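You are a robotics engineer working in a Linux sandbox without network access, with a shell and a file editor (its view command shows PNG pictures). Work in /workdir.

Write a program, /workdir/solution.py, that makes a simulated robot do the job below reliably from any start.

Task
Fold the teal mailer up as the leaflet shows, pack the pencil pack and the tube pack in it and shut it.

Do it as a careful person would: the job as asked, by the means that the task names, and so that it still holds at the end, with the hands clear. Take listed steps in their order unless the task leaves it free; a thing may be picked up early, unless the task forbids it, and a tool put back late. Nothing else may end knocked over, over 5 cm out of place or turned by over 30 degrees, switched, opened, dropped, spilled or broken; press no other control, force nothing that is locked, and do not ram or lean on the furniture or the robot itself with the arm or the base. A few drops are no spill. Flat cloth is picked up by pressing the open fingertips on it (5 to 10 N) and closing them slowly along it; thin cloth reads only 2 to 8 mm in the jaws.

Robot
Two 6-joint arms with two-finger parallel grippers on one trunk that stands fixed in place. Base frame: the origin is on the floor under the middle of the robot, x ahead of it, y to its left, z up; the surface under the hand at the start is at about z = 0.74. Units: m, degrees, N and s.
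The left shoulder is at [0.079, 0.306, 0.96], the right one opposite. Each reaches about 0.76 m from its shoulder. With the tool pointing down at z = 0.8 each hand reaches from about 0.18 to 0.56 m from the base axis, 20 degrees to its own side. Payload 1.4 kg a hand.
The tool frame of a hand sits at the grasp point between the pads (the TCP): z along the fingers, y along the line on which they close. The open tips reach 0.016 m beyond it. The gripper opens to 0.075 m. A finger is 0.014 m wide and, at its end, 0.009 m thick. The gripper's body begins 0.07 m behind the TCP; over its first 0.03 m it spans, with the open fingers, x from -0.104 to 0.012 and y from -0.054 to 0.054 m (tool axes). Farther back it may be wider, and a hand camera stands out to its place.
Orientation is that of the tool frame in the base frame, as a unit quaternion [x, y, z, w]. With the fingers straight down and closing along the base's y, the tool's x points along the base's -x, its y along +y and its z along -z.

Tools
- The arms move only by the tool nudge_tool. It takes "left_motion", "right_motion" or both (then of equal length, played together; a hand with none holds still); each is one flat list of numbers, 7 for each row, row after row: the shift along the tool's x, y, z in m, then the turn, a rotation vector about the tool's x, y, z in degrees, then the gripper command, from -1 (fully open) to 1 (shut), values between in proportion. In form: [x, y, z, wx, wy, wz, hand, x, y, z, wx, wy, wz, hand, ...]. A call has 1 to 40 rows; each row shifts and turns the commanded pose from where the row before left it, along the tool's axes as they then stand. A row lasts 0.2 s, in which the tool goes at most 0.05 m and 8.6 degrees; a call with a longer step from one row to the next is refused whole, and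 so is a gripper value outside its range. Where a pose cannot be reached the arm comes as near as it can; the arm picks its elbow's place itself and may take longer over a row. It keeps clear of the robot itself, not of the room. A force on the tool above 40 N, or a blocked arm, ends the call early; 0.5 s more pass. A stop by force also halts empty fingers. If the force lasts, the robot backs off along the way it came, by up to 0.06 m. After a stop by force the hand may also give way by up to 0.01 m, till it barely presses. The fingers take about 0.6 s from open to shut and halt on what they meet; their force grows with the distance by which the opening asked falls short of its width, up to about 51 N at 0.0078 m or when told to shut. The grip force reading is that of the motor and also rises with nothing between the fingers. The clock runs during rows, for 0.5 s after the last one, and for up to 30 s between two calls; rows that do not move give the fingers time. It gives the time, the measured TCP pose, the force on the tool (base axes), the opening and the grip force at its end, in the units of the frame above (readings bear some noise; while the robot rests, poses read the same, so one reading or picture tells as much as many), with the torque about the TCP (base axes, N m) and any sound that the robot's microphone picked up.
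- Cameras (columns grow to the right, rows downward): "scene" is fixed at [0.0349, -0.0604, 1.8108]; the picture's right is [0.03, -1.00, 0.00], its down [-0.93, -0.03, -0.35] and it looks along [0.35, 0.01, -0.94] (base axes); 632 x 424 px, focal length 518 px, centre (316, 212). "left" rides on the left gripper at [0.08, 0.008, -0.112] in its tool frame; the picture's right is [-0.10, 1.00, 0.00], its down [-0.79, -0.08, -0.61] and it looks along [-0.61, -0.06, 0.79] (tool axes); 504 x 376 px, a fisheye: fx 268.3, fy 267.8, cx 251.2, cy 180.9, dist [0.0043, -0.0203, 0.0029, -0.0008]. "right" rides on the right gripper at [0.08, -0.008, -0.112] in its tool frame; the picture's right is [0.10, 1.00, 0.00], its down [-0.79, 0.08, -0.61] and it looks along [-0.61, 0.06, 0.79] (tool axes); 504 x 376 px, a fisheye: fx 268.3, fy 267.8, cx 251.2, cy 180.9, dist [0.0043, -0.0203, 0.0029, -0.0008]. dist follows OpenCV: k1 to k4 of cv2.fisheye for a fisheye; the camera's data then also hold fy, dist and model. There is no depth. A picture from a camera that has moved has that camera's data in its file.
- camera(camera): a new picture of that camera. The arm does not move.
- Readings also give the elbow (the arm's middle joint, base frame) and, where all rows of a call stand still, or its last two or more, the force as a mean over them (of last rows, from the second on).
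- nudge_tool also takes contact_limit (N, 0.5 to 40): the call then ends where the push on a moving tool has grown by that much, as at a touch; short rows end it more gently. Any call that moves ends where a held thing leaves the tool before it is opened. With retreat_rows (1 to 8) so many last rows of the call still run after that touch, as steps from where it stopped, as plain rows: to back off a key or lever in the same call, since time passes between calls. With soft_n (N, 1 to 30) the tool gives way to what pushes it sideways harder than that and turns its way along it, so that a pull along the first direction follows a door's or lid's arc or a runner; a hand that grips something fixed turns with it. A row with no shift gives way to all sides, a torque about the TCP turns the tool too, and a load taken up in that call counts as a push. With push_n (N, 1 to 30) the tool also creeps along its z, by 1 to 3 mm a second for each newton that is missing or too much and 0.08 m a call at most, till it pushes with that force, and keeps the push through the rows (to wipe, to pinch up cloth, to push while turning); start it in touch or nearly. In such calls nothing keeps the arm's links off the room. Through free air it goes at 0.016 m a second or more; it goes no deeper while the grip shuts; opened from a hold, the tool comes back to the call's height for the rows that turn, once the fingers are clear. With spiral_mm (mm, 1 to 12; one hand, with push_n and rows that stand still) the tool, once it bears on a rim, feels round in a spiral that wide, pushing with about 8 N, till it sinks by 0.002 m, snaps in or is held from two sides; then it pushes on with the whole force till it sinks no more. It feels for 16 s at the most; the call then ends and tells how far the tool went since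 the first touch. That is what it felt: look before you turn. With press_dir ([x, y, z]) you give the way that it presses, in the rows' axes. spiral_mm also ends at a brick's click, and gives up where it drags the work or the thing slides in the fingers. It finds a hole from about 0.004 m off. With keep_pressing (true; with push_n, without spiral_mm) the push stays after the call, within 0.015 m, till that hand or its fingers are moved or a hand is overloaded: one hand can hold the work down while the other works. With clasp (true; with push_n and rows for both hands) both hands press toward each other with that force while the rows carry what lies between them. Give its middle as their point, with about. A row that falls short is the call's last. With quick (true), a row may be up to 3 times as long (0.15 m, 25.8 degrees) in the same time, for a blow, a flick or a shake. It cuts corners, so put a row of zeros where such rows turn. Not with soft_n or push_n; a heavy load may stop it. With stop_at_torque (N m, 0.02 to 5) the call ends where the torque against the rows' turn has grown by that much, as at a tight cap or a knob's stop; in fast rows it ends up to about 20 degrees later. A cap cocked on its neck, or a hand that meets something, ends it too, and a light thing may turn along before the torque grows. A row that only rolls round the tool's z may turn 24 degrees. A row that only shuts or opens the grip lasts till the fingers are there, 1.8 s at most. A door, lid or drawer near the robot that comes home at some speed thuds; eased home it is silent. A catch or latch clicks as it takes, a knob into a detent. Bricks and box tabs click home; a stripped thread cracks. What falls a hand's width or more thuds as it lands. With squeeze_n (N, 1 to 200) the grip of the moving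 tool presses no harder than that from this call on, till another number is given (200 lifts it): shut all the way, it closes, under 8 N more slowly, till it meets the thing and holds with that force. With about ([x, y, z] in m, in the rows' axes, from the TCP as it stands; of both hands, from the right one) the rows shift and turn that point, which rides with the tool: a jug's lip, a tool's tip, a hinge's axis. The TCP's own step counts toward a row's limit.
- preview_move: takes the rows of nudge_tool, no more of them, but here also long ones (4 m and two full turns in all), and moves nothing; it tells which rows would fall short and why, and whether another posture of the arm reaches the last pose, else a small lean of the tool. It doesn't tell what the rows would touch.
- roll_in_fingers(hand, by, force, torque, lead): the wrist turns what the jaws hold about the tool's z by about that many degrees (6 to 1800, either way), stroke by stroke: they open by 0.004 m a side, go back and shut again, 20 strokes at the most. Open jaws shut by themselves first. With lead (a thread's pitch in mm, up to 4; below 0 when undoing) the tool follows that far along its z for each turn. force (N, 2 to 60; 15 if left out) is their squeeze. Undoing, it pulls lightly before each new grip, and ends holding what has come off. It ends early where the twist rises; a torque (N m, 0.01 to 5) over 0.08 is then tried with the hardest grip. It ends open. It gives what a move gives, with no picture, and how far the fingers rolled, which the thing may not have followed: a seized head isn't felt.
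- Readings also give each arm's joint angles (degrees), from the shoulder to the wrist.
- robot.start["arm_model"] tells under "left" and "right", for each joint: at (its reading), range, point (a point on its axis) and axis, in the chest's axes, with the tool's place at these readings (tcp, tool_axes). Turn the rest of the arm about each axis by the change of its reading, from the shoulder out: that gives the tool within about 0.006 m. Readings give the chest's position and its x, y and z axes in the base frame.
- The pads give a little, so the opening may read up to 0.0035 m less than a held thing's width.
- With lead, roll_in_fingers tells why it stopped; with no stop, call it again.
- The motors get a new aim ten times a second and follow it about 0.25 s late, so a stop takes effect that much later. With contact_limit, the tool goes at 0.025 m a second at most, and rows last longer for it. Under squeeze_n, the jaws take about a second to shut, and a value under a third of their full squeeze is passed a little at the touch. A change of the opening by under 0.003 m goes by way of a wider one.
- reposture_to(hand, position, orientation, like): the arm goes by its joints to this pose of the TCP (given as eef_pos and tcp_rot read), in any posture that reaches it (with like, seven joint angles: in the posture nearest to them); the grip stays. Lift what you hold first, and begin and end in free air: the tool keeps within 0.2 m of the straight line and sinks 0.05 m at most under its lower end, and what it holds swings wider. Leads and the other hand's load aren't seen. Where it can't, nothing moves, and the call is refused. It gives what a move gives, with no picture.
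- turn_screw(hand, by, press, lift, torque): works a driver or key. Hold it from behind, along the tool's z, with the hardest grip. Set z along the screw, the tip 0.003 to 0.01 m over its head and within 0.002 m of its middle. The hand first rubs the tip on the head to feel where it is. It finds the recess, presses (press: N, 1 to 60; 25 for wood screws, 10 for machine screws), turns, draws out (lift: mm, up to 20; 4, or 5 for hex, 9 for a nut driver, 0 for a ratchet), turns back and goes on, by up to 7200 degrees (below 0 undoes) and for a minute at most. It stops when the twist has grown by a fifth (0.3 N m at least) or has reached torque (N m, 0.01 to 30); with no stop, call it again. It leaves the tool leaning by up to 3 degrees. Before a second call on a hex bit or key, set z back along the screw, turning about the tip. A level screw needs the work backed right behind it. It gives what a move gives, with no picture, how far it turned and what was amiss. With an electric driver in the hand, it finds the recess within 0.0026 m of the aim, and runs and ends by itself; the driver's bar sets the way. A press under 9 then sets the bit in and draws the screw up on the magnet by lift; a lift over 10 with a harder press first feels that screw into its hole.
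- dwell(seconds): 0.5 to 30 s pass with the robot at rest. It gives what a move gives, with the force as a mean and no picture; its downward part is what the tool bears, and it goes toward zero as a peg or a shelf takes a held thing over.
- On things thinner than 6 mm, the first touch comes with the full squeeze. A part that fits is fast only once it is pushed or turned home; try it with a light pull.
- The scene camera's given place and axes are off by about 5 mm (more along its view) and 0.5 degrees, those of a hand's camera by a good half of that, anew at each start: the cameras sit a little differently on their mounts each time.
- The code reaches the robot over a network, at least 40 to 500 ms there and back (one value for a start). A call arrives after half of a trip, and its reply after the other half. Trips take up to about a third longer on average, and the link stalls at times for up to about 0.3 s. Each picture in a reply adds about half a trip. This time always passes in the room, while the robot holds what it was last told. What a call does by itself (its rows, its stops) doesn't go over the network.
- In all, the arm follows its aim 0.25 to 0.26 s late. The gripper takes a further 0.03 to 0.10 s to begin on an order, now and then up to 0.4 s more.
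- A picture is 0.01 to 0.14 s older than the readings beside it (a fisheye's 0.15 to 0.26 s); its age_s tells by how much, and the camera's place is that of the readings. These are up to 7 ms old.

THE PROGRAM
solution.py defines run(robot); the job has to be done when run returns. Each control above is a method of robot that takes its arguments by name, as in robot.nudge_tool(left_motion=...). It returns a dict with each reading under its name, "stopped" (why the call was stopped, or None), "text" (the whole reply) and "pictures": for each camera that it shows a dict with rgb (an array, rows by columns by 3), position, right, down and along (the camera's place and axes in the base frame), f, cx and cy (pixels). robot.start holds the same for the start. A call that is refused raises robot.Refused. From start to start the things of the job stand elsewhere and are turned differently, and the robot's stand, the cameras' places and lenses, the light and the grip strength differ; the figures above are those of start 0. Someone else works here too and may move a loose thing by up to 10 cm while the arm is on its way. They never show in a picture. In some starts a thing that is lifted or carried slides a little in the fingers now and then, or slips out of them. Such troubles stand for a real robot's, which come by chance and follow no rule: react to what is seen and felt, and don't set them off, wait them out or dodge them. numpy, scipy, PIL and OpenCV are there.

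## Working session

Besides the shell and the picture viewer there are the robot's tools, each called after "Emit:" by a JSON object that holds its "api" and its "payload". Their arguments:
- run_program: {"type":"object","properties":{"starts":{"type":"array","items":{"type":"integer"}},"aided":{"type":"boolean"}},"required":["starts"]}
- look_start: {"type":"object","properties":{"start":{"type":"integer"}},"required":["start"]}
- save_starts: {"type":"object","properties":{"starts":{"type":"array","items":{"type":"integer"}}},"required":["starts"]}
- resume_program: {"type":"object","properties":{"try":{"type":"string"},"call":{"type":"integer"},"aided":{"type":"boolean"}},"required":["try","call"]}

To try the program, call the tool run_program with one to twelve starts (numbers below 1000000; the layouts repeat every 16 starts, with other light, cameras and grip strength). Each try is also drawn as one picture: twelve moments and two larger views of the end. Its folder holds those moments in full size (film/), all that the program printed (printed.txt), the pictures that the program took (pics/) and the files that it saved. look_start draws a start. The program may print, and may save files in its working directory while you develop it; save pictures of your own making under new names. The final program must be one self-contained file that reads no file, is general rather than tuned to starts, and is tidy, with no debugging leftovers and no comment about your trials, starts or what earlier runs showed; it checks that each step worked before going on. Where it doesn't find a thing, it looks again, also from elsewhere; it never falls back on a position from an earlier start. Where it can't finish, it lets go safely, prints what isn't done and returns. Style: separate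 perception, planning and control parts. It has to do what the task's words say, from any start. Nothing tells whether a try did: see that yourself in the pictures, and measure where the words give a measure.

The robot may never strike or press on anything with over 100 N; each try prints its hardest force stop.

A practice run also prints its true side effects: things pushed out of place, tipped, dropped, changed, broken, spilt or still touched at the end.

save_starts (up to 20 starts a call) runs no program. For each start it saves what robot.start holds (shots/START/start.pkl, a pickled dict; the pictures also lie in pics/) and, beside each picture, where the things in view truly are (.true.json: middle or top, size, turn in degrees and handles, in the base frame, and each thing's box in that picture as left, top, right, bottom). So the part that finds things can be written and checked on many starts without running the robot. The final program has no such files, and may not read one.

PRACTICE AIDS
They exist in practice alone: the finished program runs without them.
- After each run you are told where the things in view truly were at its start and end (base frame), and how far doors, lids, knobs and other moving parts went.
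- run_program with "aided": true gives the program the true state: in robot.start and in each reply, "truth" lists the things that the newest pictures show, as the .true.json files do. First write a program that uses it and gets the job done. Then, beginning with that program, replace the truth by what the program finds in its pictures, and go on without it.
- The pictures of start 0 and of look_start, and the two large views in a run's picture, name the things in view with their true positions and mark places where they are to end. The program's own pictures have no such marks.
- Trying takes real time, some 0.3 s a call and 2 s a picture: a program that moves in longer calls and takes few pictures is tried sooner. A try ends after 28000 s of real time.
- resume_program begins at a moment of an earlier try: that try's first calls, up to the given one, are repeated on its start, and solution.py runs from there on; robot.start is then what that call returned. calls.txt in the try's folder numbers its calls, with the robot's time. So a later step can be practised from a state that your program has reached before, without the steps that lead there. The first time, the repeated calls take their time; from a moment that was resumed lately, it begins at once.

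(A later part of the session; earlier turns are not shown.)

View /workdir/tmp/m.png

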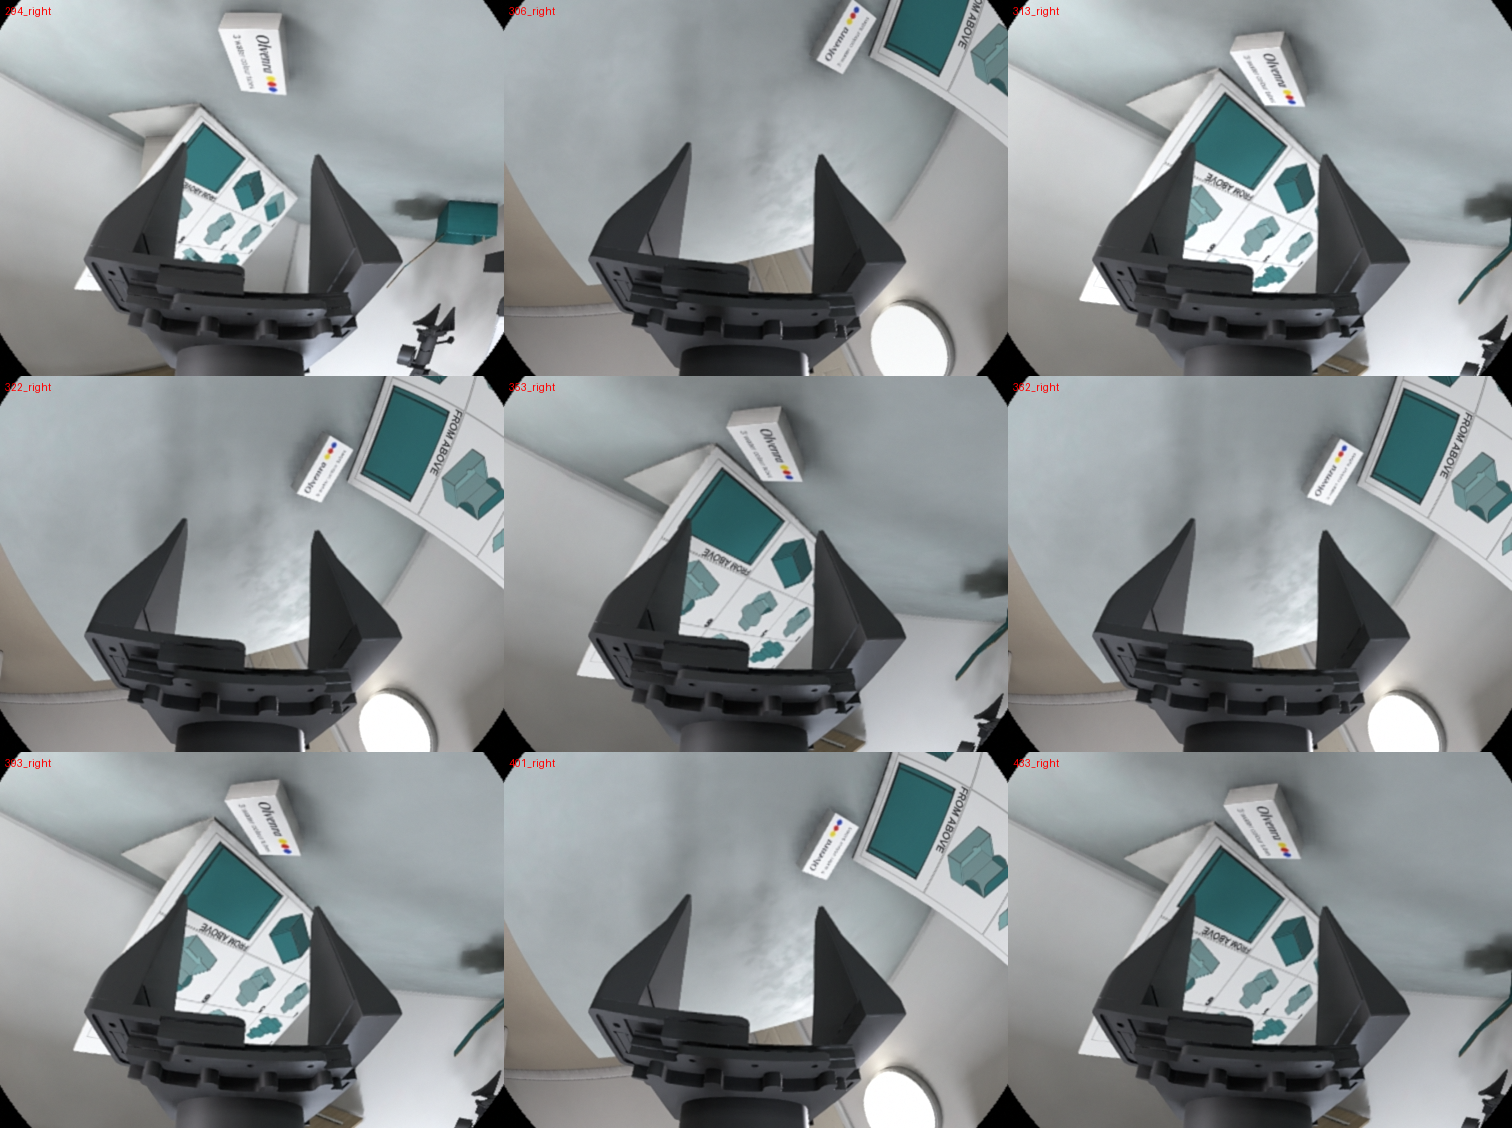

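```bash
cd /workdir; cat src/b_perception.py
```

```text
from a_geometry import *
# ======================================================================================
# Perception
# ======================================================================================

TEAL = 0.3


class Picture:
    """A picture with its camera model and the colour channels that the fits use."""

    def __init__(self, data):
        self.rgb = np.asarray(data["rgb"])
        left, _, right = np.linalg.svd(np.column_stack([data["right"], data["down"], data["along"]]))
        self.given = pose(data["position"], left @ right)
        self.focal = np.array([data["f"], data.get("fy", data["f"])], float)
        self.centre = np.array([data["cx"], data["cy"]], float)
        self.dist = np.array(data["dist"]) if data.get("model") == "fisheye" else None
        colour = cv2.GaussianBlur(self.rgb.astype(np.float32), (0, 0), 0.6)
        self.grey = colour.mean(2)
        self.shade = np.log(self.grey + 12)
        cyan = (colour[..., 1] + colour[..., 2]) / 2
        self.chroma = cyan - colour[..., 0]
        self.teal = self.chroma / (cyan + 12)

    def _stretch(self, t):
        k, t2 = self.dist, t * t
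        return 1 + t2 * (k[0] + t2 * (k[1] + t2 * (k[2] + t2 * k[3])))

    def project(self, T, points):
        X = (np.asarray(points, float) - T[:3, 3]) @ T[:3, :3]
        if self.dist is None:
            return X[..., :2] / np.maximum(X[..., 2:], 1e-3) * self.focal + self.centre
        r = np.linalg.norm(X[..., :2], axis=-1, keepdims=True) + 1e-12
        t = np.minimum(np.arctan2(r, X[..., 2:]), 1.7)
        return X[..., :2] / r * t * self._stretch(t) * self.focal + self.centre

    def rays(self, T, pixels):
        m = (np.asarray(pixels, float) - self.centre) / self.focal
        if self.dist is None:
            return unit(np.concatenate([m, np.ones(m.shape[:-1] + (1,))], -1)) @ T[:3, :3].T
        t = d = np.linalg.norm(m, axis=-1, keepdims=True) + 1e-12
        for _ in range(8):
            t = d / self._stretch(t)
        return np.concatenate([m / d * np.sin(t), np.cos(t)], -1) @ T[:3, :3].T

    def on_level(self, T, pixels, height):
        rays = self.rays(T, pixels)
        return T[:3, 3] + rays * (height - T[2, 3]) / np.minimum(rays[..., 2:], -1e-3)

    def grid(self, step):
        return np.dstack(np.indices(self.grey.shape)[::-1])[step // 2::step, step // 2::step]

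    @staticmethod
    def read(channel, pixels, outside=0.0):
        return map_coordinates(channel, [pixels[..., 1], pixels[..., 0]], order=1, cval=outside)


def nominal_mount(hand):
    s = SIDE[hand]
    return pose([0.0803, s * 0.0078, -0.1116],
                frame([-0.6091, -s * 0.0598, 0.7908], np.array([-s * 0.0977, 0.9952, 0])))


def find_mount(picture, hand):
    """Where the camera sits on its gripper, from the outline of the open fingers."""
    outlines = (([[5, 3.33, 18.57], [5, 8.37, -9.78], [5, 27.06, -55]], (8, 8), 1),
                ([[-2.85, 0, 18.57], [-40.74, 2.28, -20], [-60.83, 4.41, -40]], (8, 4), -1),
                ([[4, 0, 18.57], [4, 3.33, 18.57]], (2,), 1))
    points, tangents = [], []
    for s in (1, -1):
        for corners, counts, sense in outlines:
            corners = np.array(corners, float)
            for a, b, count in zip(corners[:-1], corners[1:], counts):
                for t in np.arange(1, count + 1) / (count + 1):
                    points.append((a + (b - a) * t + [0, 37.5, 0]) * [MM, s * MM, MM])
                    tangents.append(unit((b - a) * sense * s * [1, s, 1]))
    points, tangents = np.array(points), np.array(tangents)
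    scale = np.array([3 * MM] * 3 + [np.radians(0.25)] * 3)
    nominal, x = nominal_mount(hand), np.zeros(6)
    for reach in (14, 10, 6, 3, 3):
        T = nudged(nominal, x * scale)
        pixels = picture.project(T, points)
        normals = unit((picture.project(T, points + tangents * MM) - pixels)[:, ::-1] * [1, -1])
        t = np.arange(-reach - 1, reach + 1.01, 0.25)
        profile = picture.read(picture.grey, pixels[:, None] + t[:, None] * normals[:, None])
        rise = profile[:, 8:] - profile[:, :-8]
        best, top = rise.argmax(1), rise.max(1)
        good = (top > 25) & (best > 0) & (best < rise.shape[1] - 1)
        weight = np.maximum(rise - 0.6 * top[:, None], 0) * (abs(np.arange(rise.shape[1]) - best[:, None]) < 8)
        found = pixels + normals * ((weight @ t[4:-4]) / (weight.sum(1) + 1e-9))[:, None]

        def misfit(y):
            gaps = ((picture.project(nudged(nominal, y * scale), points) - found) * normals).sum(1)
            return np.concatenate([gaps * good / 0.3, y])

        x = least_squares(misfit, x, loss="soft_l1", f_scale=2).x
    return nudged(nominal, x * scale)


def gripper_solids(opening):
    """Convex pieces of a gripper in its tool frame, each as its corner points."""
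    finger = np.array([[6, 0, 19], [6, 4, 19], [-5, 0, 19], [-5, 4, 19], [6, 28, -57], [6, 0, -57], [0, 28, -72],
                       [0, 0, -72], [-42, 0, -20], [-42, 10, -20], [-100, 0, -52], [-100, 22, -57]]) * MM
    body = np.array([[x, y, z] for x in (-104, 8) for y in (-52, 52) for z in (-70, -100)]) * MM
    return [(finger + [0, opening / 2, 0]) * [1, s, 1] for s in (1, -1)] + [body]


def robot_mask(picture, camera, arms, own=None):
    """True where the picture is clear of the robot. arms: hand -> (joint angles, tool pose, opening)."""
    hidden = np.zeros(picture.grey.shape, np.uint8)
    for hand, (q, tool, opening) in arms.items():
        drawn = np.zeros_like(hidden)
        for solid in gripper_solids(opening):
            corners = apply(tool, solid)
            filled = np.concatenate([corners, ((corners[:, None] + corners) / 2).reshape(-1, 3)])
            filled = filled[(filled - camera[:3, 3]) @ camera[:3, 2] > -0.01]
            if len(filled) > 2:
                cv2.fillConvexPoly(drawn, cv2.convexHull(np.round(picture.project(camera, filled)).astype(np.int32)), 1)
        joints = KINEMATICS[hand].chain(q)[1]
        rods = [(joints[5], apply(tool, [-0.044, 0, -0.1]), 0.045), (joints[3], joints[5], 0.05)]
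        if hand != own:
            rods += [(joints[1], joints[2], 0.05), (joints[2], joints[3], 0.05),
                     (apply(tool, [0, 0, -0.11]), apply(tool, [0.085, 0, -0.118]), 0.025)]
        for a, b, radius in rods:
            for p in np.linspace(a, b, 10):
                away = p - camera[:3, 3]
                if away @ camera[:3, 2] > 0.02:
                    size = picture.focal[0] * np.arcsin(min(radius / np.linalg.norm(away), 1.0))
                    cv2.circle(drawn, tuple(int(c) for c in picture.project(camera, p)), int(size), 1, -1)
        grow = 7 if hand == own or own is None else 21
        hidden |= cv2.dilate(drawn, np.ones((grow, grow), np.uint8))
    if picture.dist is not None:
        rows, columns = np.indices(hidden.shape)
        hidden[np.hypot(columns - picture.centre[0], rows - picture.centre[1]) > 268] = 1
    hidden[:3], hidden[-3:], hidden[:, :3], hidden[:, -3:] = 1, 1, 1, 1
    return hidden == 0


def _outline_samples():
    rows = []
    for k, panel in enumerate(PANELS):
        for side, (a, b) in enumerate(zip(panel.outline, np.roll(panel.outline, -1, 0))):
            count = max(1, int(np.linalg.norm(b - a) / (4 * MM)))
            for t in (np.arange(count) + 0.5) / count:
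                p = a + (b - a) * t
                beyond = p + panel.normals[side] * MM
                joined = [j for j, other in enumerate(PANELS) if side in panel.creases and j != k
                          and (PARENT[j] == k or PARENT[k] == j) and other.contains(beyond)]
                if not (panel.name == "front" and abs(p[0]) < 12 * MM and p[1] < -0.1):
                    rows.append((k, p, panel.along[side], panel.normals[side], joined[0] if joined else -1))
    return [np.array(column) for column in zip(*rows)]


EDGE_PANEL, EDGE_POINT, EDGE_ALONG, EDGE_NORMAL, EDGE_JOINED = _outline_samples()


RIMS = [np.vstack([np.linspace(a, b, int(np.linalg.norm(b - a) / 0.02) + 1, endpoint=False)
                   for a, b in zip(panel.outline, np.roll(panel.outline, -1, 0))]) for panel in PANELS]


def fill(shape, polygons):
    mask = np.zeros(shape, np.uint8)
    for polygon in polygons:
        cv2.fillPoly(mask, [np.round(np.clip(polygon, -2000, 2000) * 8).astype(np.int32)], 1, shift=3)
    return mask


def cast(poses, eye, rays):
    """For rays from the eye, the distance to each panel's near face (infinite where it is missed)."""
    depth = np.full((len(rays), len(PANELS)), np.inf)
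    for k, (panel, T) in enumerate(zip(PANELS, poses)):
        origin, local = (eye - T[:3, 3]) @ T[:3, :3], rays @ T[:3, :3]
        t = (np.sign(origin[2]) * CARD / 2 - origin[2]) / (local[:, 2] + 1e-12)
        hit = (t > 0) & panel.contains(origin + t[:, None] * local)
        depth[hit, k] = t[hit]
    return depth


class Outline:
    """The borders of the mailer's teal faces that a camera should see."""

    def __init__(self, picture, camera, poses, clear):
        eye = camera[:3, 3]
        facing = ((eye - poses[:, :3, 3]) * poses[:, :3, 2]).sum(1)
        R, sense = poses[EDGE_PANEL, :3, :3], np.sign(facing)[EDGE_PANEL]
        points = np.einsum("nij,nj->ni", R, EDGE_POINT + np.outer(sense, UP) * CARD / 2) + poses[EDGE_PANEL, :3, 3]
        pixels = picture.project(camera, points)
        outward = picture.project(camera, points + np.einsum("nij,nj->ni", R, EDGE_NORMAL) * MM) - pixels
        along = picture.project(camera, points + np.einsum("nij,nj->ni", R, EDGE_ALONG) * MM) - pixels
        normals = unit(along[:, ::-1] * [1, -1])
        spread = (outward * normals).sum(1)
        normals *= np.sign(spread)[:, None]
        rows = np.arange(len(points))
        inside = cast(poses, eye, picture.rays(camera, pixels - 2 * normals))
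        beyond = cast(poses, eye, picture.rays(camera, pixels + 3 * normals))
        own = inside[rows, EDGE_PANEL]
        open_air = np.isinf(beyond.min(1))
        crease = EDGE_JOINED >= 0
        covered = beyond.min(1) < np.linalg.norm(points - eye, axis=1) - 6 * MM
        keep = np.isfinite(own) & (own <= inside.min(1) + 1e-4) & ~covered & (abs(spread) > 0.05)
        keep &= open_air | ~crease & (beyond.min(1) > own + 8 * MM)
        free = clear.astype(np.float32)
        keep &= (picture.read(free, pixels - 2 * normals) > 0.99) & (picture.read(free, pixels + 2 * normals) > 0.99)
        self.panel, self.points, self.pixels = EDGE_PANEL[keep], points[keep], pixels[keep]
        self.normals, self.open_air, self.crease = normals[keep], open_air[keep], crease[keep]
        self.weight = np.minimum(np.linalg.norm(along[keep], axis=1), 1.0) * np.where(self.crease, 0.4, 1.0)
        moved = picture.project(camera, self.points[:, None] + np.eye(3) * 1e-5) - self.pixels[:, None]
        self.gain = np.einsum("nij,nj->ni", moved, self.normals) / 1e-5

    def response(self, picture, clear, reach):
        """How much each place on each border's normal looks like the end of a teal face."""
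        t = np.arange(-reach - 3, reach + 3.01, 0.5)
        line = self.pixels[:, None] + t[:, None] * self.normals[:, None]
        teal, chroma, shade = (picture.read(c, line) for c in (picture.teal, picture.chroma, picture.shade))
        free = picture.read(clear.astype(np.float32), line)[:, 6:-6] > 0.99
        inner, outer = teal[:, 2:-10], np.minimum(teal[:, 8:-4], teal[:, 11:-1])
        fall = (chroma[:, 4:-8] - chroma[:, 8:-4]) / (np.maximum(chroma[:, 2:-10], 0) + 8)
        ends = np.clip(fall, 0, 1) * np.clip((inner - outer) / 0.25, 0, 1)
        step = np.clip(abs(shade[:, 4:-8] - shade[:, 8:-4]) * 1.5, 0, 0.5) * ~self.open_air[:, None]
        strength = np.maximum(ends, step) * np.clip((np.minimum(inner, teal[:, :-12]) - 0.15) / 0.1, 0, 1)
        return t[6:-6], strength * free


class Belief:
    """Gaussian belief about the mailer's place and creases, and the errors of arms and scene camera."""

    PLACE, ANGLES, SCENE, SIZE = slice(0, 6), slice(6, 22), slice(34, 40), 46
    JOINTS = {"left": slice(22, 28), "right": slice(28, 34)}
    LOCAL = slice(40, 46)
    LOCAL_SPREAD = np.array([2.5 * MM] * 3 + [np.radians(0.5)] * 3)

    def __init__(self):
        self.x = np.zeros(self.SIZE)
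        spread = np.zeros(self.SIZE)
        spread[self.PLACE] = [0.02, 0.02, 0.3 * MM, 0.002, 0.002, 0.1]
        spread[self.ANGLES] = np.radians(0.3)
        spread[22:34] = np.radians([1, 1.5, 1.5, 2, 1.5, 1.5] * 2)
        spread[self.SCENE] = [5 * MM, 5 * MM, 10 * MM] + [np.radians(0.5)] * 3
        spread[self.LOCAL] = self.LOCAL_SPREAD
        self.P = np.diag(spread ** 2)

    def place(self, x=None):
        p = (self.x if x is None else x)[self.PLACE]
        return pose(p[:3] + [0, 0, TABLE], exp_rot([p[3], p[4], 0]) @ exp_rot([0, 0, p[5]]))

    def angle(self, name):
        return float(np.degrees(self.x[self.ANGLES][INDEX[name] - 1]))

    def points(self):
        return mailer_points(self.place(), self.x[self.ANGLES])

    def loosen(self, k, value, spread):
        self.x[k] = value
        self.P[k, :], self.P[:, k] = 0, 0
        self.P[k, k] = spread ** 2

    def expect_angle(self, name, degrees, spread):
        self.loosen(self.ANGLES.start + INDEX[name] - 1, np.radians(degrees), np.radians(spread))

    def expect_place(self, M, shift, degrees):
        values = (M[0, 3], M[1, 3], 0, 0, 0, np.radians(yaw_of(M)))
        for k, spread in enumerate((shift, shift, 0.3 * MM, 0.004, 0.004, np.radians(degrees))):
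            self.loosen(k, values[k], spread)

    def disturb(self, shift, degrees):
        for k, spread in ((0, shift), (1, shift), (5, np.radians(degrees))):
            self.P[k, k] += spread ** 2

    def tool(self, hand, q, x=None):
        x = self.x if x is None else x
        return nudged(KINEMATICS[hand].forward(q + x[self.JOINTS[hand]]), x[self.LOCAL])


class View:
    """A picture, the arms' joint angles and openings as it was taken, and the hand and mount of its camera."""

    def __init__(self, picture, arms, hand=None, mount=None):
        self.picture, self.arms, self.hand, self.mount = picture, arms, hand, mount


class Sighting:
    """One view, to be explained by a state near the belief."""

    def __init__(self, belief, view, room):
        self.belief = belief = copy.deepcopy(belief)
        self.picture, self.hand, self.mount = view.picture, view.hand, view.mount
        self.q = view.arms[self.hand][0] if self.hand else None
        for k, spread in zip(range(belief.LOCAL.start, belief.SIZE), belief.LOCAL_SPREAD):
            belief.loosen(k, 0.0, spread)
        arms = {h: (q + belief.x[belief.JOINTS[h]], belief.tool(h, q), opening)
                for h, (q, opening) in view.arms.items()}
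        camera = self.camera(belief.x)
        self.free, leaflet = robot_mask(self.picture, camera, arms, self.hand), room.leaflet
        packs = [cv2.convexHull(self.picture.project(camera, corners).astype(np.float32))[:, 0]
                 for corners in room.solids(belief.place()) if ((corners - camera[:3, 3]) @ camera[:3, 2]).min() > 0]
        self.clear = self.free & (cv2.dilate(fill(self.free.shape, packs), np.ones((11, 11))) == 0)
        ground = self.picture.on_level(camera, self.picture.grid(4), TABLE)[..., :2]
        table = (ground[..., 0] < 0.95) & (abs(ground[..., 1]) < 0.9)
        if len(leaflet):
            faces = ConvexHull(np.vstack([leaflet, leaflet + 9 * (leaflet - camera[:2, 3])])).equations
            table &= (ground @ faces[:, :2].T + faces[:, 2]).max(2) > 0
        self.table = cv2.resize(table.astype(np.uint8), self.clear.shape[::-1], interpolation=cv2.INTER_NEAREST) > 0

    def camera(self, x):
        if self.hand:
            return self.belief.tool(self.hand, self.q, x) @ self.mount
        return nudged(self.picture.given, x[Belief.SCENE])

    def outline(self, x):
        """The visible borders at state x, and how far each moves across itself per unit of the state."""
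        b, camera = self.belief, self.camera(x)
        poses = panel_poses(b.place(x), x[b.ANGLES])
        o = Outline(self.picture, camera, poses, self.clear)

        def about(origin):
            return np.hstack([o.gain, np.cross(o.points - origin, o.gain)])

        J = np.zeros((len(o.points), b.SIZE))
        J[:, b.PLACE] = about(b.place(x)[:3, 3])
        for k, panel in enumerate(PANELS[1:], 1):
            moment = np.cross(o.points - apply(poses[k], panel.hinge), o.gain)
            J[:, b.ANGLES.start + k - 1] = moment @ (poses[k][:3, :3] @ panel.axis) * CARRIED[o.panel, k - 1]
        if self.hand:
            J[:, b.LOCAL] = -about(b.tool(self.hand, self.q, x)[:3, 3])
            J[:, b.JOINTS[self.hand]] = J[:, b.LOCAL] @ KINEMATICS[self.hand].jacobian(self.q + x[b.JOINTS[self.hand]])
        else:
            J[:, b.SCENE] = -about(camera[:3, 3])
        return o, J

    def search(self, x, random, trials=150):
        """The best of many guesses, each built by trusting a few edges in turn."""
        o, J = self.outline(x)
        if len(J) < 10:
            return x
        P0 = self.belief.P
        reach = float(np.clip(np.ceil(2.5 * np.sqrt(((J @ P0) * J).sum(1).max())), 4, 70))
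        t, strength = o.response(self.picture, self.clear, reach)
        crest = (strength >= np.roll(strength, 1, 1)) & (strength >= np.roll(strength, -1, 1))
        peaks = strength * crest * (strength > 0.2)
        wide = cv2.GaussianBlur(cv2.dilate(np.minimum(strength * 2, 1).astype(np.float32), np.ones((1, 3))), (9, 1), 2)
        rows, best, best_score = np.arange(len(J)), x, -np.inf
        information = np.linalg.inv(P0)
        for _ in range(trials):
            d, P = self.belief.x - x, P0.copy()
            for _ in range(14):
                variance = ((J @ P) * J).sum(1) + 1
                i = random.choice(len(J), p=np.minimum(variance, 30) / np.minimum(variance, 30).sum())
                odds = peaks[i] * np.exp(-0.5 * (t - J[i] @ d) ** 2 / variance[i])
                if random.random() * (odds.sum() + 0.03) < odds.sum():
                    gain = P @ J[i] / variance[i]
                    d = d + gain * (random.choice(t, p=odds / odds.sum()) - J[i] @ d)
                    P -= np.outer(gain, gain) * variance[i]
            column = np.clip(np.round((J @ d - t[0]) * 2).astype(int), 0, len(t) - 1)
            off = x + d - self.belief.x
            score = wide[rows, column] @ o.weight - 0.5 * off @ information @ off
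            if score > best_score:
                best, best_score = x + d, score
        return best

    def refine(self, x, widths=(4, 3, 2, 1.5, 1, 1)):
        """Pull the borders onto the nearest edges; gives the state, its covariance and each border's match."""
        information = np.linalg.inv(self.belief.P)
        for width in widths:
            o, J = self.outline(x)
            t, strength = o.response(self.picture, self.clear, 3 * width + 1)
            best = (strength * np.exp(-0.5 * (t / (1.5 * width)) ** 2)).argmax(1)
            top = strength[np.arange(len(J)), best]
            near = np.maximum(strength - 0.6 * top[:, None], 0) * (abs(t - t[best][:, None]) <= 1.5)
            gap = near @ t / (near.sum(1) + 1e-9)
            found = np.clip(top * 4 - 0.4, 0, 1)
            d = np.zeros(len(x))
            for _ in range(3):
                match = found / (1 + ((gap - J @ d) / width) ** 2)
                w = match * o.weight / 1.5 ** 2
                A = information + J.T @ (J * w[:, None])
                d = np.linalg.solve(A, J.T @ (w * gap) + information @ (self.belief.x - x))
            x = x + d
        return x, np.linalg.inv(A), o, match

    def silhouette(self, x):
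        """The areas (m2) where picture and state both show the mailer, and where only one of them does."""
        b, camera = self.belief, self.camera(x)
        poses = panel_poses(b.place(x), x[b.ANGLES])
        drawn = fill(self.clear.shape, [self.picture.project(camera, apply(T, rim)) for T, rim in zip(poses, RIMS)]) > 0
        teal = self.picture.teal > TEAL
        differ = (drawn & ~teal | teal & ~drawn & self.table) & self.clear
        differ = cv2.morphologyEx(differ.astype(np.uint8), cv2.MORPH_OPEN, np.ones((3, 3)))
        pixel = (np.linalg.norm(camera[:3, 3] - b.place(x)[:3, 3]) / self.picture.focal[0]) ** 2
        return (drawn & teal & self.clear).sum() * pixel, differ.sum() * pixel

    def merit(self, x):
        """How well a state explains the picture's edges and its teal."""
        b, camera = self.belief, self.camera(x)
        o = Outline(self.picture, camera, panel_poses(b.place(x), x[b.ANGLES]), self.clear)
        t, strength = o.response(self.picture, self.clear, 5)
        found = (np.minimum(strength * 2.5, 1) * np.exp(-0.5 * (t / 3) ** 2)).max(1)
        return (found - 0.4) @ o.weight - self.silhouette(x)[1] / (40 * MM * MM)

    def scan(self, x, k):
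        """The state with the one crease k turned to where it best explains the picture."""
        mean, spread = self.belief.x[k], np.sqrt(self.belief.P[k, k])
        low, high = np.clip(mean + np.array([-2.5, 2.5]) * spread, *PANELS[k - Belief.ANGLES.start + 1].span)
        options = np.tile(x, (int((high - low) / np.radians(5)) + 2, 1))
        options[:, k] = np.linspace(low, high, len(options))
        return max(options, key=lambda y: self.merit(y) - ((y[k] - mean) / spread) ** 2)

    def fit(self, random):
        """Explain the picture; creases that are hardly known are first tried all along their range."""
        b = self.belief
        vague = [k for k in range(b.ANGLES.start, b.ANGLES.stop) if b.P[k, k] > np.radians(11) ** 2]
        guesses = [self.refine(self.search(b.x, random), (4, 3))[0] for _ in range(3)]
        x = max(guesses, key=self.merit)
        for k in vague + vague[:-1]:
            x = self.scan(x, k)
        guesses = [self.refine(x), self.refine(self.search(x, random, 60))]
        return Fit(self, *max(guesses, key=lambda guess: self.merit(guess[0])))


class Fit:
    """A state found in a picture, its covariance, and whether it can be trusted."""

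    def __init__(self, sighting, x, P, outline, match):
        self.sighting, self.x, self.P = sighting, x, P
        shared, differing = sighting.silhouette(x)
        self.agreement = shared / (shared + differing + 1e-9)
        self.support = outline.weight @ (match > 0.4)
        self.share = self.support / (outline.weight.sum() + 1e-9)
        self.merit = sighting.merit(x)
        enough = 0.35 if self.agreement > 0.95 else 0.5
        self.sound = self.support > 25 and self.agreement > 0.75 and self.share > enough
        self.good = self.sound and self.share > 0.65 and self.agreement > 0.93
        shown, found = (np.bincount(outline.panel, outline.weight * outline.open_air * w, len(PANELS))
                        for w in (1, match > 0.4))
        self.amiss = [panel.name for panel, a, b in zip(PANELS[1:], shown[1:], found[1:]) if a > 5 and b < 0.35 * a]
```

```bash
cd /workdir; cat src/c_control.py; cat dev/t_pack.py
```

```text
from b4_plans import *
# ======================================================================================
# Control
# ======================================================================================


def need(condition, otherwise):
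    if not condition:
        raise Setback(otherwise)


class Arm:
    """What one arm was told and what it read, and how both differ from where the tool truly is."""

    def __init__(self, hand, belief, reply):
        self.hand, self.belief, self.kinematics = hand, belief, KINEMATICS[hand]
        self.local, self.drift = np.zeros(6), np.zeros(6)
        self.take(reply)
        self.told, self.way, self.astray = self.read, Way(self.pose, self.width), False

    def take(self, reply):
        self.read = pose(reply[self.hand + "_eef_pos"], Rotation.from_quat(reply[self.hand + "_tcp_rot"]).as_matrix())
        q = self.kinematics.solve(self.read)
        self.q = np.radians(np.delete(reply[self.hand + "_joint angles"], 2)) if q is None else q
        self.width, self.posture = reply[self.hand + "_gripper_width"], reply[self.hand + "_joint angles"]
        self.force, self.grip = np.array(reply[self.hand + "_force"]), reply[self.hand + "_gripper_force"]

    def restart(self):
        """After a stop the command lies only roughly where the arm is."""
        self.told, self.way, self.astray = self.read, Way(self.pose, self.way.opening), True

    @property
    def offsets(self):
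        return self.belief.x[Belief.JOINTS[self.hand]]

    @property
    def holding(self):
        clamping = self.width > max(self.way.opening, 0) + 0.7 * MM and self.way.opening < 10 * MM
        return clamping or np.linalg.norm(self.way.force) > 3

    @property
    def pose(self):
        return nudged(self.kinematics.forward(self.q + self.offsets), self.local)

    @property
    def lag(self):
        """How far the fingertips are from where they should be."""
        return float(np.linalg.norm(apply(self.pose, self.way.point) - apply(self.way.T, self.way.point)))

    def joints_for(self, T):
        """The readings at which the tool truly has this pose, or very nearly so where a joint meets its limit."""
        q = self.kinematics.solve(nudged(T, -self.local))
        within = None if q is None else np.clip(q - self.offsets, Kinematics.LOW, Kinematics.HIGH)
        need(q is not None and np.degrees(abs(q - self.offsets - within)).max() < 8,
             f"the {self.hand} hand cannot reach {np.round(T[:3, 3], 3)}")
        return within

    def rows(self, ways, shift, degrees, hold):
        """Commanded poses and grips along the ways, led on for the joints' friction and give."""
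        path, last = [], self.way
        for way in ways:
            way.opening = last.opening if way.opening is None else way.opening
            count = max(steps(last.T, way.T, shift, degrees), int(np.linalg.norm(way.force - last.force) / 5) + 1)
            path += [last.toward(way, (i + 1) / count) for i in range(count)]
            last = way
        joints = [self.joints_for(way.T) for way in [self.way] + path]
        rows, told = [], self.told
        for way, before, q in zip(path, joints, joints[1:]):
            reversal = np.radians(1.5 if np.linalg.norm(way.force) > 15 else 0.1)
            self.drift = np.clip(self.drift + (q - before) / reversal, -1, 1)
            target = self.kinematics.forward(q + SAG + STICTION * self.drift + give(self.kinematics, q, way.wrench()))
            count = steps(told, target, 0.049, 8.5)
            grip = float(np.clip(1 - 2 * way.opening / OPEN, -1, 1))
            rows += [(between(told, target, (i + 1) / count), grip) for i in range(count)]
            told = target
        self.way = last
        return rows + rows[-1:] * hold


class Rig:
    """The robot's two arms and three cameras, with what is known about the mailer and the room."""

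    def __init__(self, robot):
        self.robot, self.belief, self.room = robot, Belief(), Room()
        self.random, self.clicks = np.random.default_rng(0), 0
        self.arms = {hand: Arm(hand, self.belief, robot.start) for hand in HANDS}
        self.mounts = {hand: find_mount(Picture(robot.start["pictures"][hand]), hand) for hand in HANDS}

    @property
    def M(self):
        return self.belief.place()

    def move(self, hand, ways, shift=0.04, degrees=8, hold=0, **options):
        self.move_together({hand: ways}, shift, degrees, hold, **options)

    def move_together(self, ways, shift=0.04, degrees=8, hold=0, **options):
        """Move hands along their ways in steps no longer than shift and degrees, then hold for some rows."""
        rows = {hand: self.arms[hand].rows(listed(way), shift, degrees, hold) for hand, way in ways.items()}
        length = max(map(len, rows.values()))
        for first in range(0, length, 40):
            motions, told = {}, {hand: self.arms[hand].told for hand in rows}
            for hand, path in rows.items():
                numbers = motions[hand + "_motion"] = []
                for T, grip in (path + path[-1:] * (length - len(path)))[first:first + 40]:
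                    step, told[hand] = inverse(told[hand]) @ T, T
                    numbers += [round(float(n), 6) for n in (*step[:3, 3], *np.degrees(log_rot(step[:3, :3])), grip)]
            reply = self._call(self.robot.nudge_tool, **motions, **options)
            for hand in rows:
                self.arms[hand].told = told[hand]
            self._take(reply)

    def _take(self, reply):
        trouble = reply["stopped"]
        for hand, arm in self.arms.items():
            arm.take(reply)
            short = [reply[key] for key in reply if key.startswith(hand) and "out of reach" in key]
            if reply["stopped"] or short:
                arm.restart()
                trouble = trouble or f"the {hand} hand fell short: {short[0]}"
        if trouble:
            raise (Slip if "left the tool" in trouble else Setback)(trouble)

    def route(self, hand, goal, but=None):
        arm = self.arms[hand]
        goal.opening = arm.way.opening if goal.opening is None else goal.opening
        return route(hand, arm.way, goal, np.vstack([self.belief.points(), self.room.points(but)]),
                     self.arms[OTHER[hand]].pose)

    def go(self, hand, goal, but=None, **options):
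        """Move a hand through free air, unless it is there already."""
        way = self.arms[hand].way
        if steps(way.T, goal.T, 0.012, 3) > 1 or way.opening != goal.opening:
            self.move(hand, self.route(hand, goal, but), **options)

    def view(self, camera):
        picture = Picture(self._call(self.robot.camera, camera=camera)["pictures"][camera])
        arms = {hand: (arm.q, arm.width) for hand, arm in self.arms.items()}
        return View(picture, arms, *((camera, self.mounts[camera]) if camera in HANDS else ()))

    def sighting(self, view):
        return Sighting(self.belief, view, self.room)

    def learn(self, view):
        return self.adopt(track(self.belief, view, self.room, self.random), view)

    def adopt(self, fit, view):
        """Believe a fit and give it, if it shows the mailer; the arms' ways keep meaning the poses they are in."""
        if not fit.sound:
            return None
        before = {hand: arm.pose for hand, arm in self.arms.items()}
        self.belief.x, self.belief.P = fit.x, fit.P
        if view.hand:
            self.arms[view.hand].local = fit.x[Belief.LOCAL].copy()
        for hand, arm in self.arms.items():
            arm.way.T = arm.pose @ inverse(before[hand]) @ arm.way.T
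        return fit

    def look(self, camera):
        self.belief.disturb(2 * MM, 1)
        return self.learn(self.view(camera))

    def choose(self, hand, *guesses):
        """Look, and believe whichever of these guesses at some creases explains the picture best."""
        view, beliefs = self.view(hand), [copy.deepcopy(self.belief) for _ in guesses]
        for belief, angles in zip(beliefs, guesses):
            for name, degrees in angles.items():
                belief.expect_angle(name, degrees, 3)
        best = max((Sighting(belief, view, self.room).fit(self.random) for belief in beliefs),
                   key=lambda fit: fit.merit)
        if not best.sound:
            best = max((track(belief, view, self.room, self.random) for belief in beliefs), key=lambda fit: fit.merit)
        need(self.adopt(best, view), f"the {hand} hand's camera does not find the mailer")

    def expect(self, spread, angles):
        for name, degrees in angles.items():
            self.belief.expect_angle(name, degrees, spread)

    def approach(self, hand, ways_at, but=None, **options):
        """Go to the ways that belong to the mailer's place and look from there; follow if it lies elsewhere."""
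        for _ in range(3):
            first, *further = ways_at(self.M)
            if self.arms[hand].astray:
                self.move(hand, self.route(hand, first, but), **options)
                self._anchor(hand)
            self.move(hand, self.route(hand, first, but) + further, **options)
            need(self.look(hand) or self.arms[OTHER[hand]].holding,
                 f"the {hand} hand's camera does not find the mailer")
            if steps(self.arms[hand].way.T, ways_at(self.M)[-1].T, 0.018, 9) == 1:
                return self.M
        raise Setback("the mailer does not keep still")

    def let_go(self, hand, opening=0.03, back=0.08, up=0.0):
        """Take the force off, open the jaws and draw back along the fingers."""
        arm = self.arms[hand]
        here = Way(arm.pose, arm.way.opening)
        options = [backed(Way(here.T, opening), back * t, up * t + rise) for t in (1, 0.6, 0.3) for rise in (0, 0.04)]
        away = next((way for way in options if comfort(hand, way) > 3), Way(here.T, opening))
        self.move(hand, [here] + [Way(here.T, opening) for _ in range(3)] + [away], shift=0.02, squeeze_n=200)

    def retire(self, *hands, spot=()):
        """Bring free hands to their perches."""
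        goals = {hand: perch(hand, *spot) for hand in hands or HANDS}
        ways = {hand: self.route(hand, goal) for hand, goal in goals.items()
                if steps(self.arms[hand].way.T, goal.T, 0.03, 8) > 1}
        if ways:
            self.move_together(ways, squeeze_n=200)
        for hand in goals:
            self._anchor(hand)

    def _anchor(self, hand):
        """After a stop, name the commanded pose outright, so that the rows that follow count from a known place."""
        arm = self.arms[hand]
        if not arm.astray:
            return
        position, orientation = arm.told[:3, 3].tolist(), Rotation.from_matrix(arm.told[:3, :3]).as_quat().tolist()
        self._take(self._call(self.robot.reposture_to, hand=arm.hand, position=position, orientation=orientation,
                              like=list(arm.posture)))
        arm.astray = False

    def _call(self, control, **arguments):
        try:
            reply = control(**arguments)
        except self.robot.Refused as refusal:
            raise Setback(str(refusal)) from refusal
        self.clicks += "click" in str(reply.get("heard"))
        return reply
import sys,glob; sys.path.insert(0,'/workdir/dev')
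from harness import *
from multiprocessing import Pool
def load(f):
    d=pickle.load(open(f,'rb')); return d,Sighting(d['belief'],View(Picture(d['data']),d['arms'],d['hand'],d['mount']),d['room'])
def one(f):
    d=pickle.load(open(f,'rb'))
    if not any(k in d['where'] for k in ('find','more_views','survey','spot','genexpr')): return []
    st=pickle.load(open(f.split('/views')[0]+'/step1.pkl','rb')) if os.path.exists(f.split('/views')[0]+'/step1.pkl') else None
    if d['M'] is None: return []
    if d['room'].edge==0:
        later=pickle.load(open(sorted(glob.glob(f.split('/views')[0]+'/views/*.pkl'))[-1],'rb')); d['room'].edge=later['room'].edge; d['belief'].x[:]=later['belief'].x
        d['belief'].expect_place(d['M'],.001,1); d['belief'].x[Belief.ANGLES]=0
    s=Sighting(d['belief'],View(Picture(d['data']),d['arms'],d['hand'],d['mount']),d['room']); out=[]
    for p in PACKS:
        t=d['things'].get(p.name)
        if not t: continue
        d['room'].empty={}
        P,q=find_pack(s,p,d['room']); e=np.linalg.norm(P[:2,3]-t['centre'][:2])*1e3
        out.append((p.name,f[5:],d['hand'],q,e,abs(wrap(yaw_of(P)-t['yaw'],180))))
    return out
if __name__=='__main__':
    fs=sorted(f for r in sys.argv[1:] for f in glob.glob('runs/%s/views/*.pkl'%r))
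    with Pool(2) as pool: res=sum(pool.map(one,fs,1),[])
    pickle.dump(res,open('tmp/packs.pkl','wb'))
    for p in PACKS:
        r=[x for x in res if x[0]==p.name]; good=[x for x in r if x[4]<30 and x[5]<20]; bad=[x for x in r if x not in good]
        print(p.name,len(r),'good q:',np.histogram([x[3] for x in good],[-1,.3,.4,.5,.6,.7,.8,.9,1.1])[0],'bad q:',np.histogram([x[3] for x in bad],[-1,.3,.4,.5,.6,.7,.8,.9,1.1])[0])
        for x in sorted(bad,key=lambda x:-x[3])[:5]: print('   ',x[1],x[2],'q%.2f e%.0f a%.0f'%x[3:])
```

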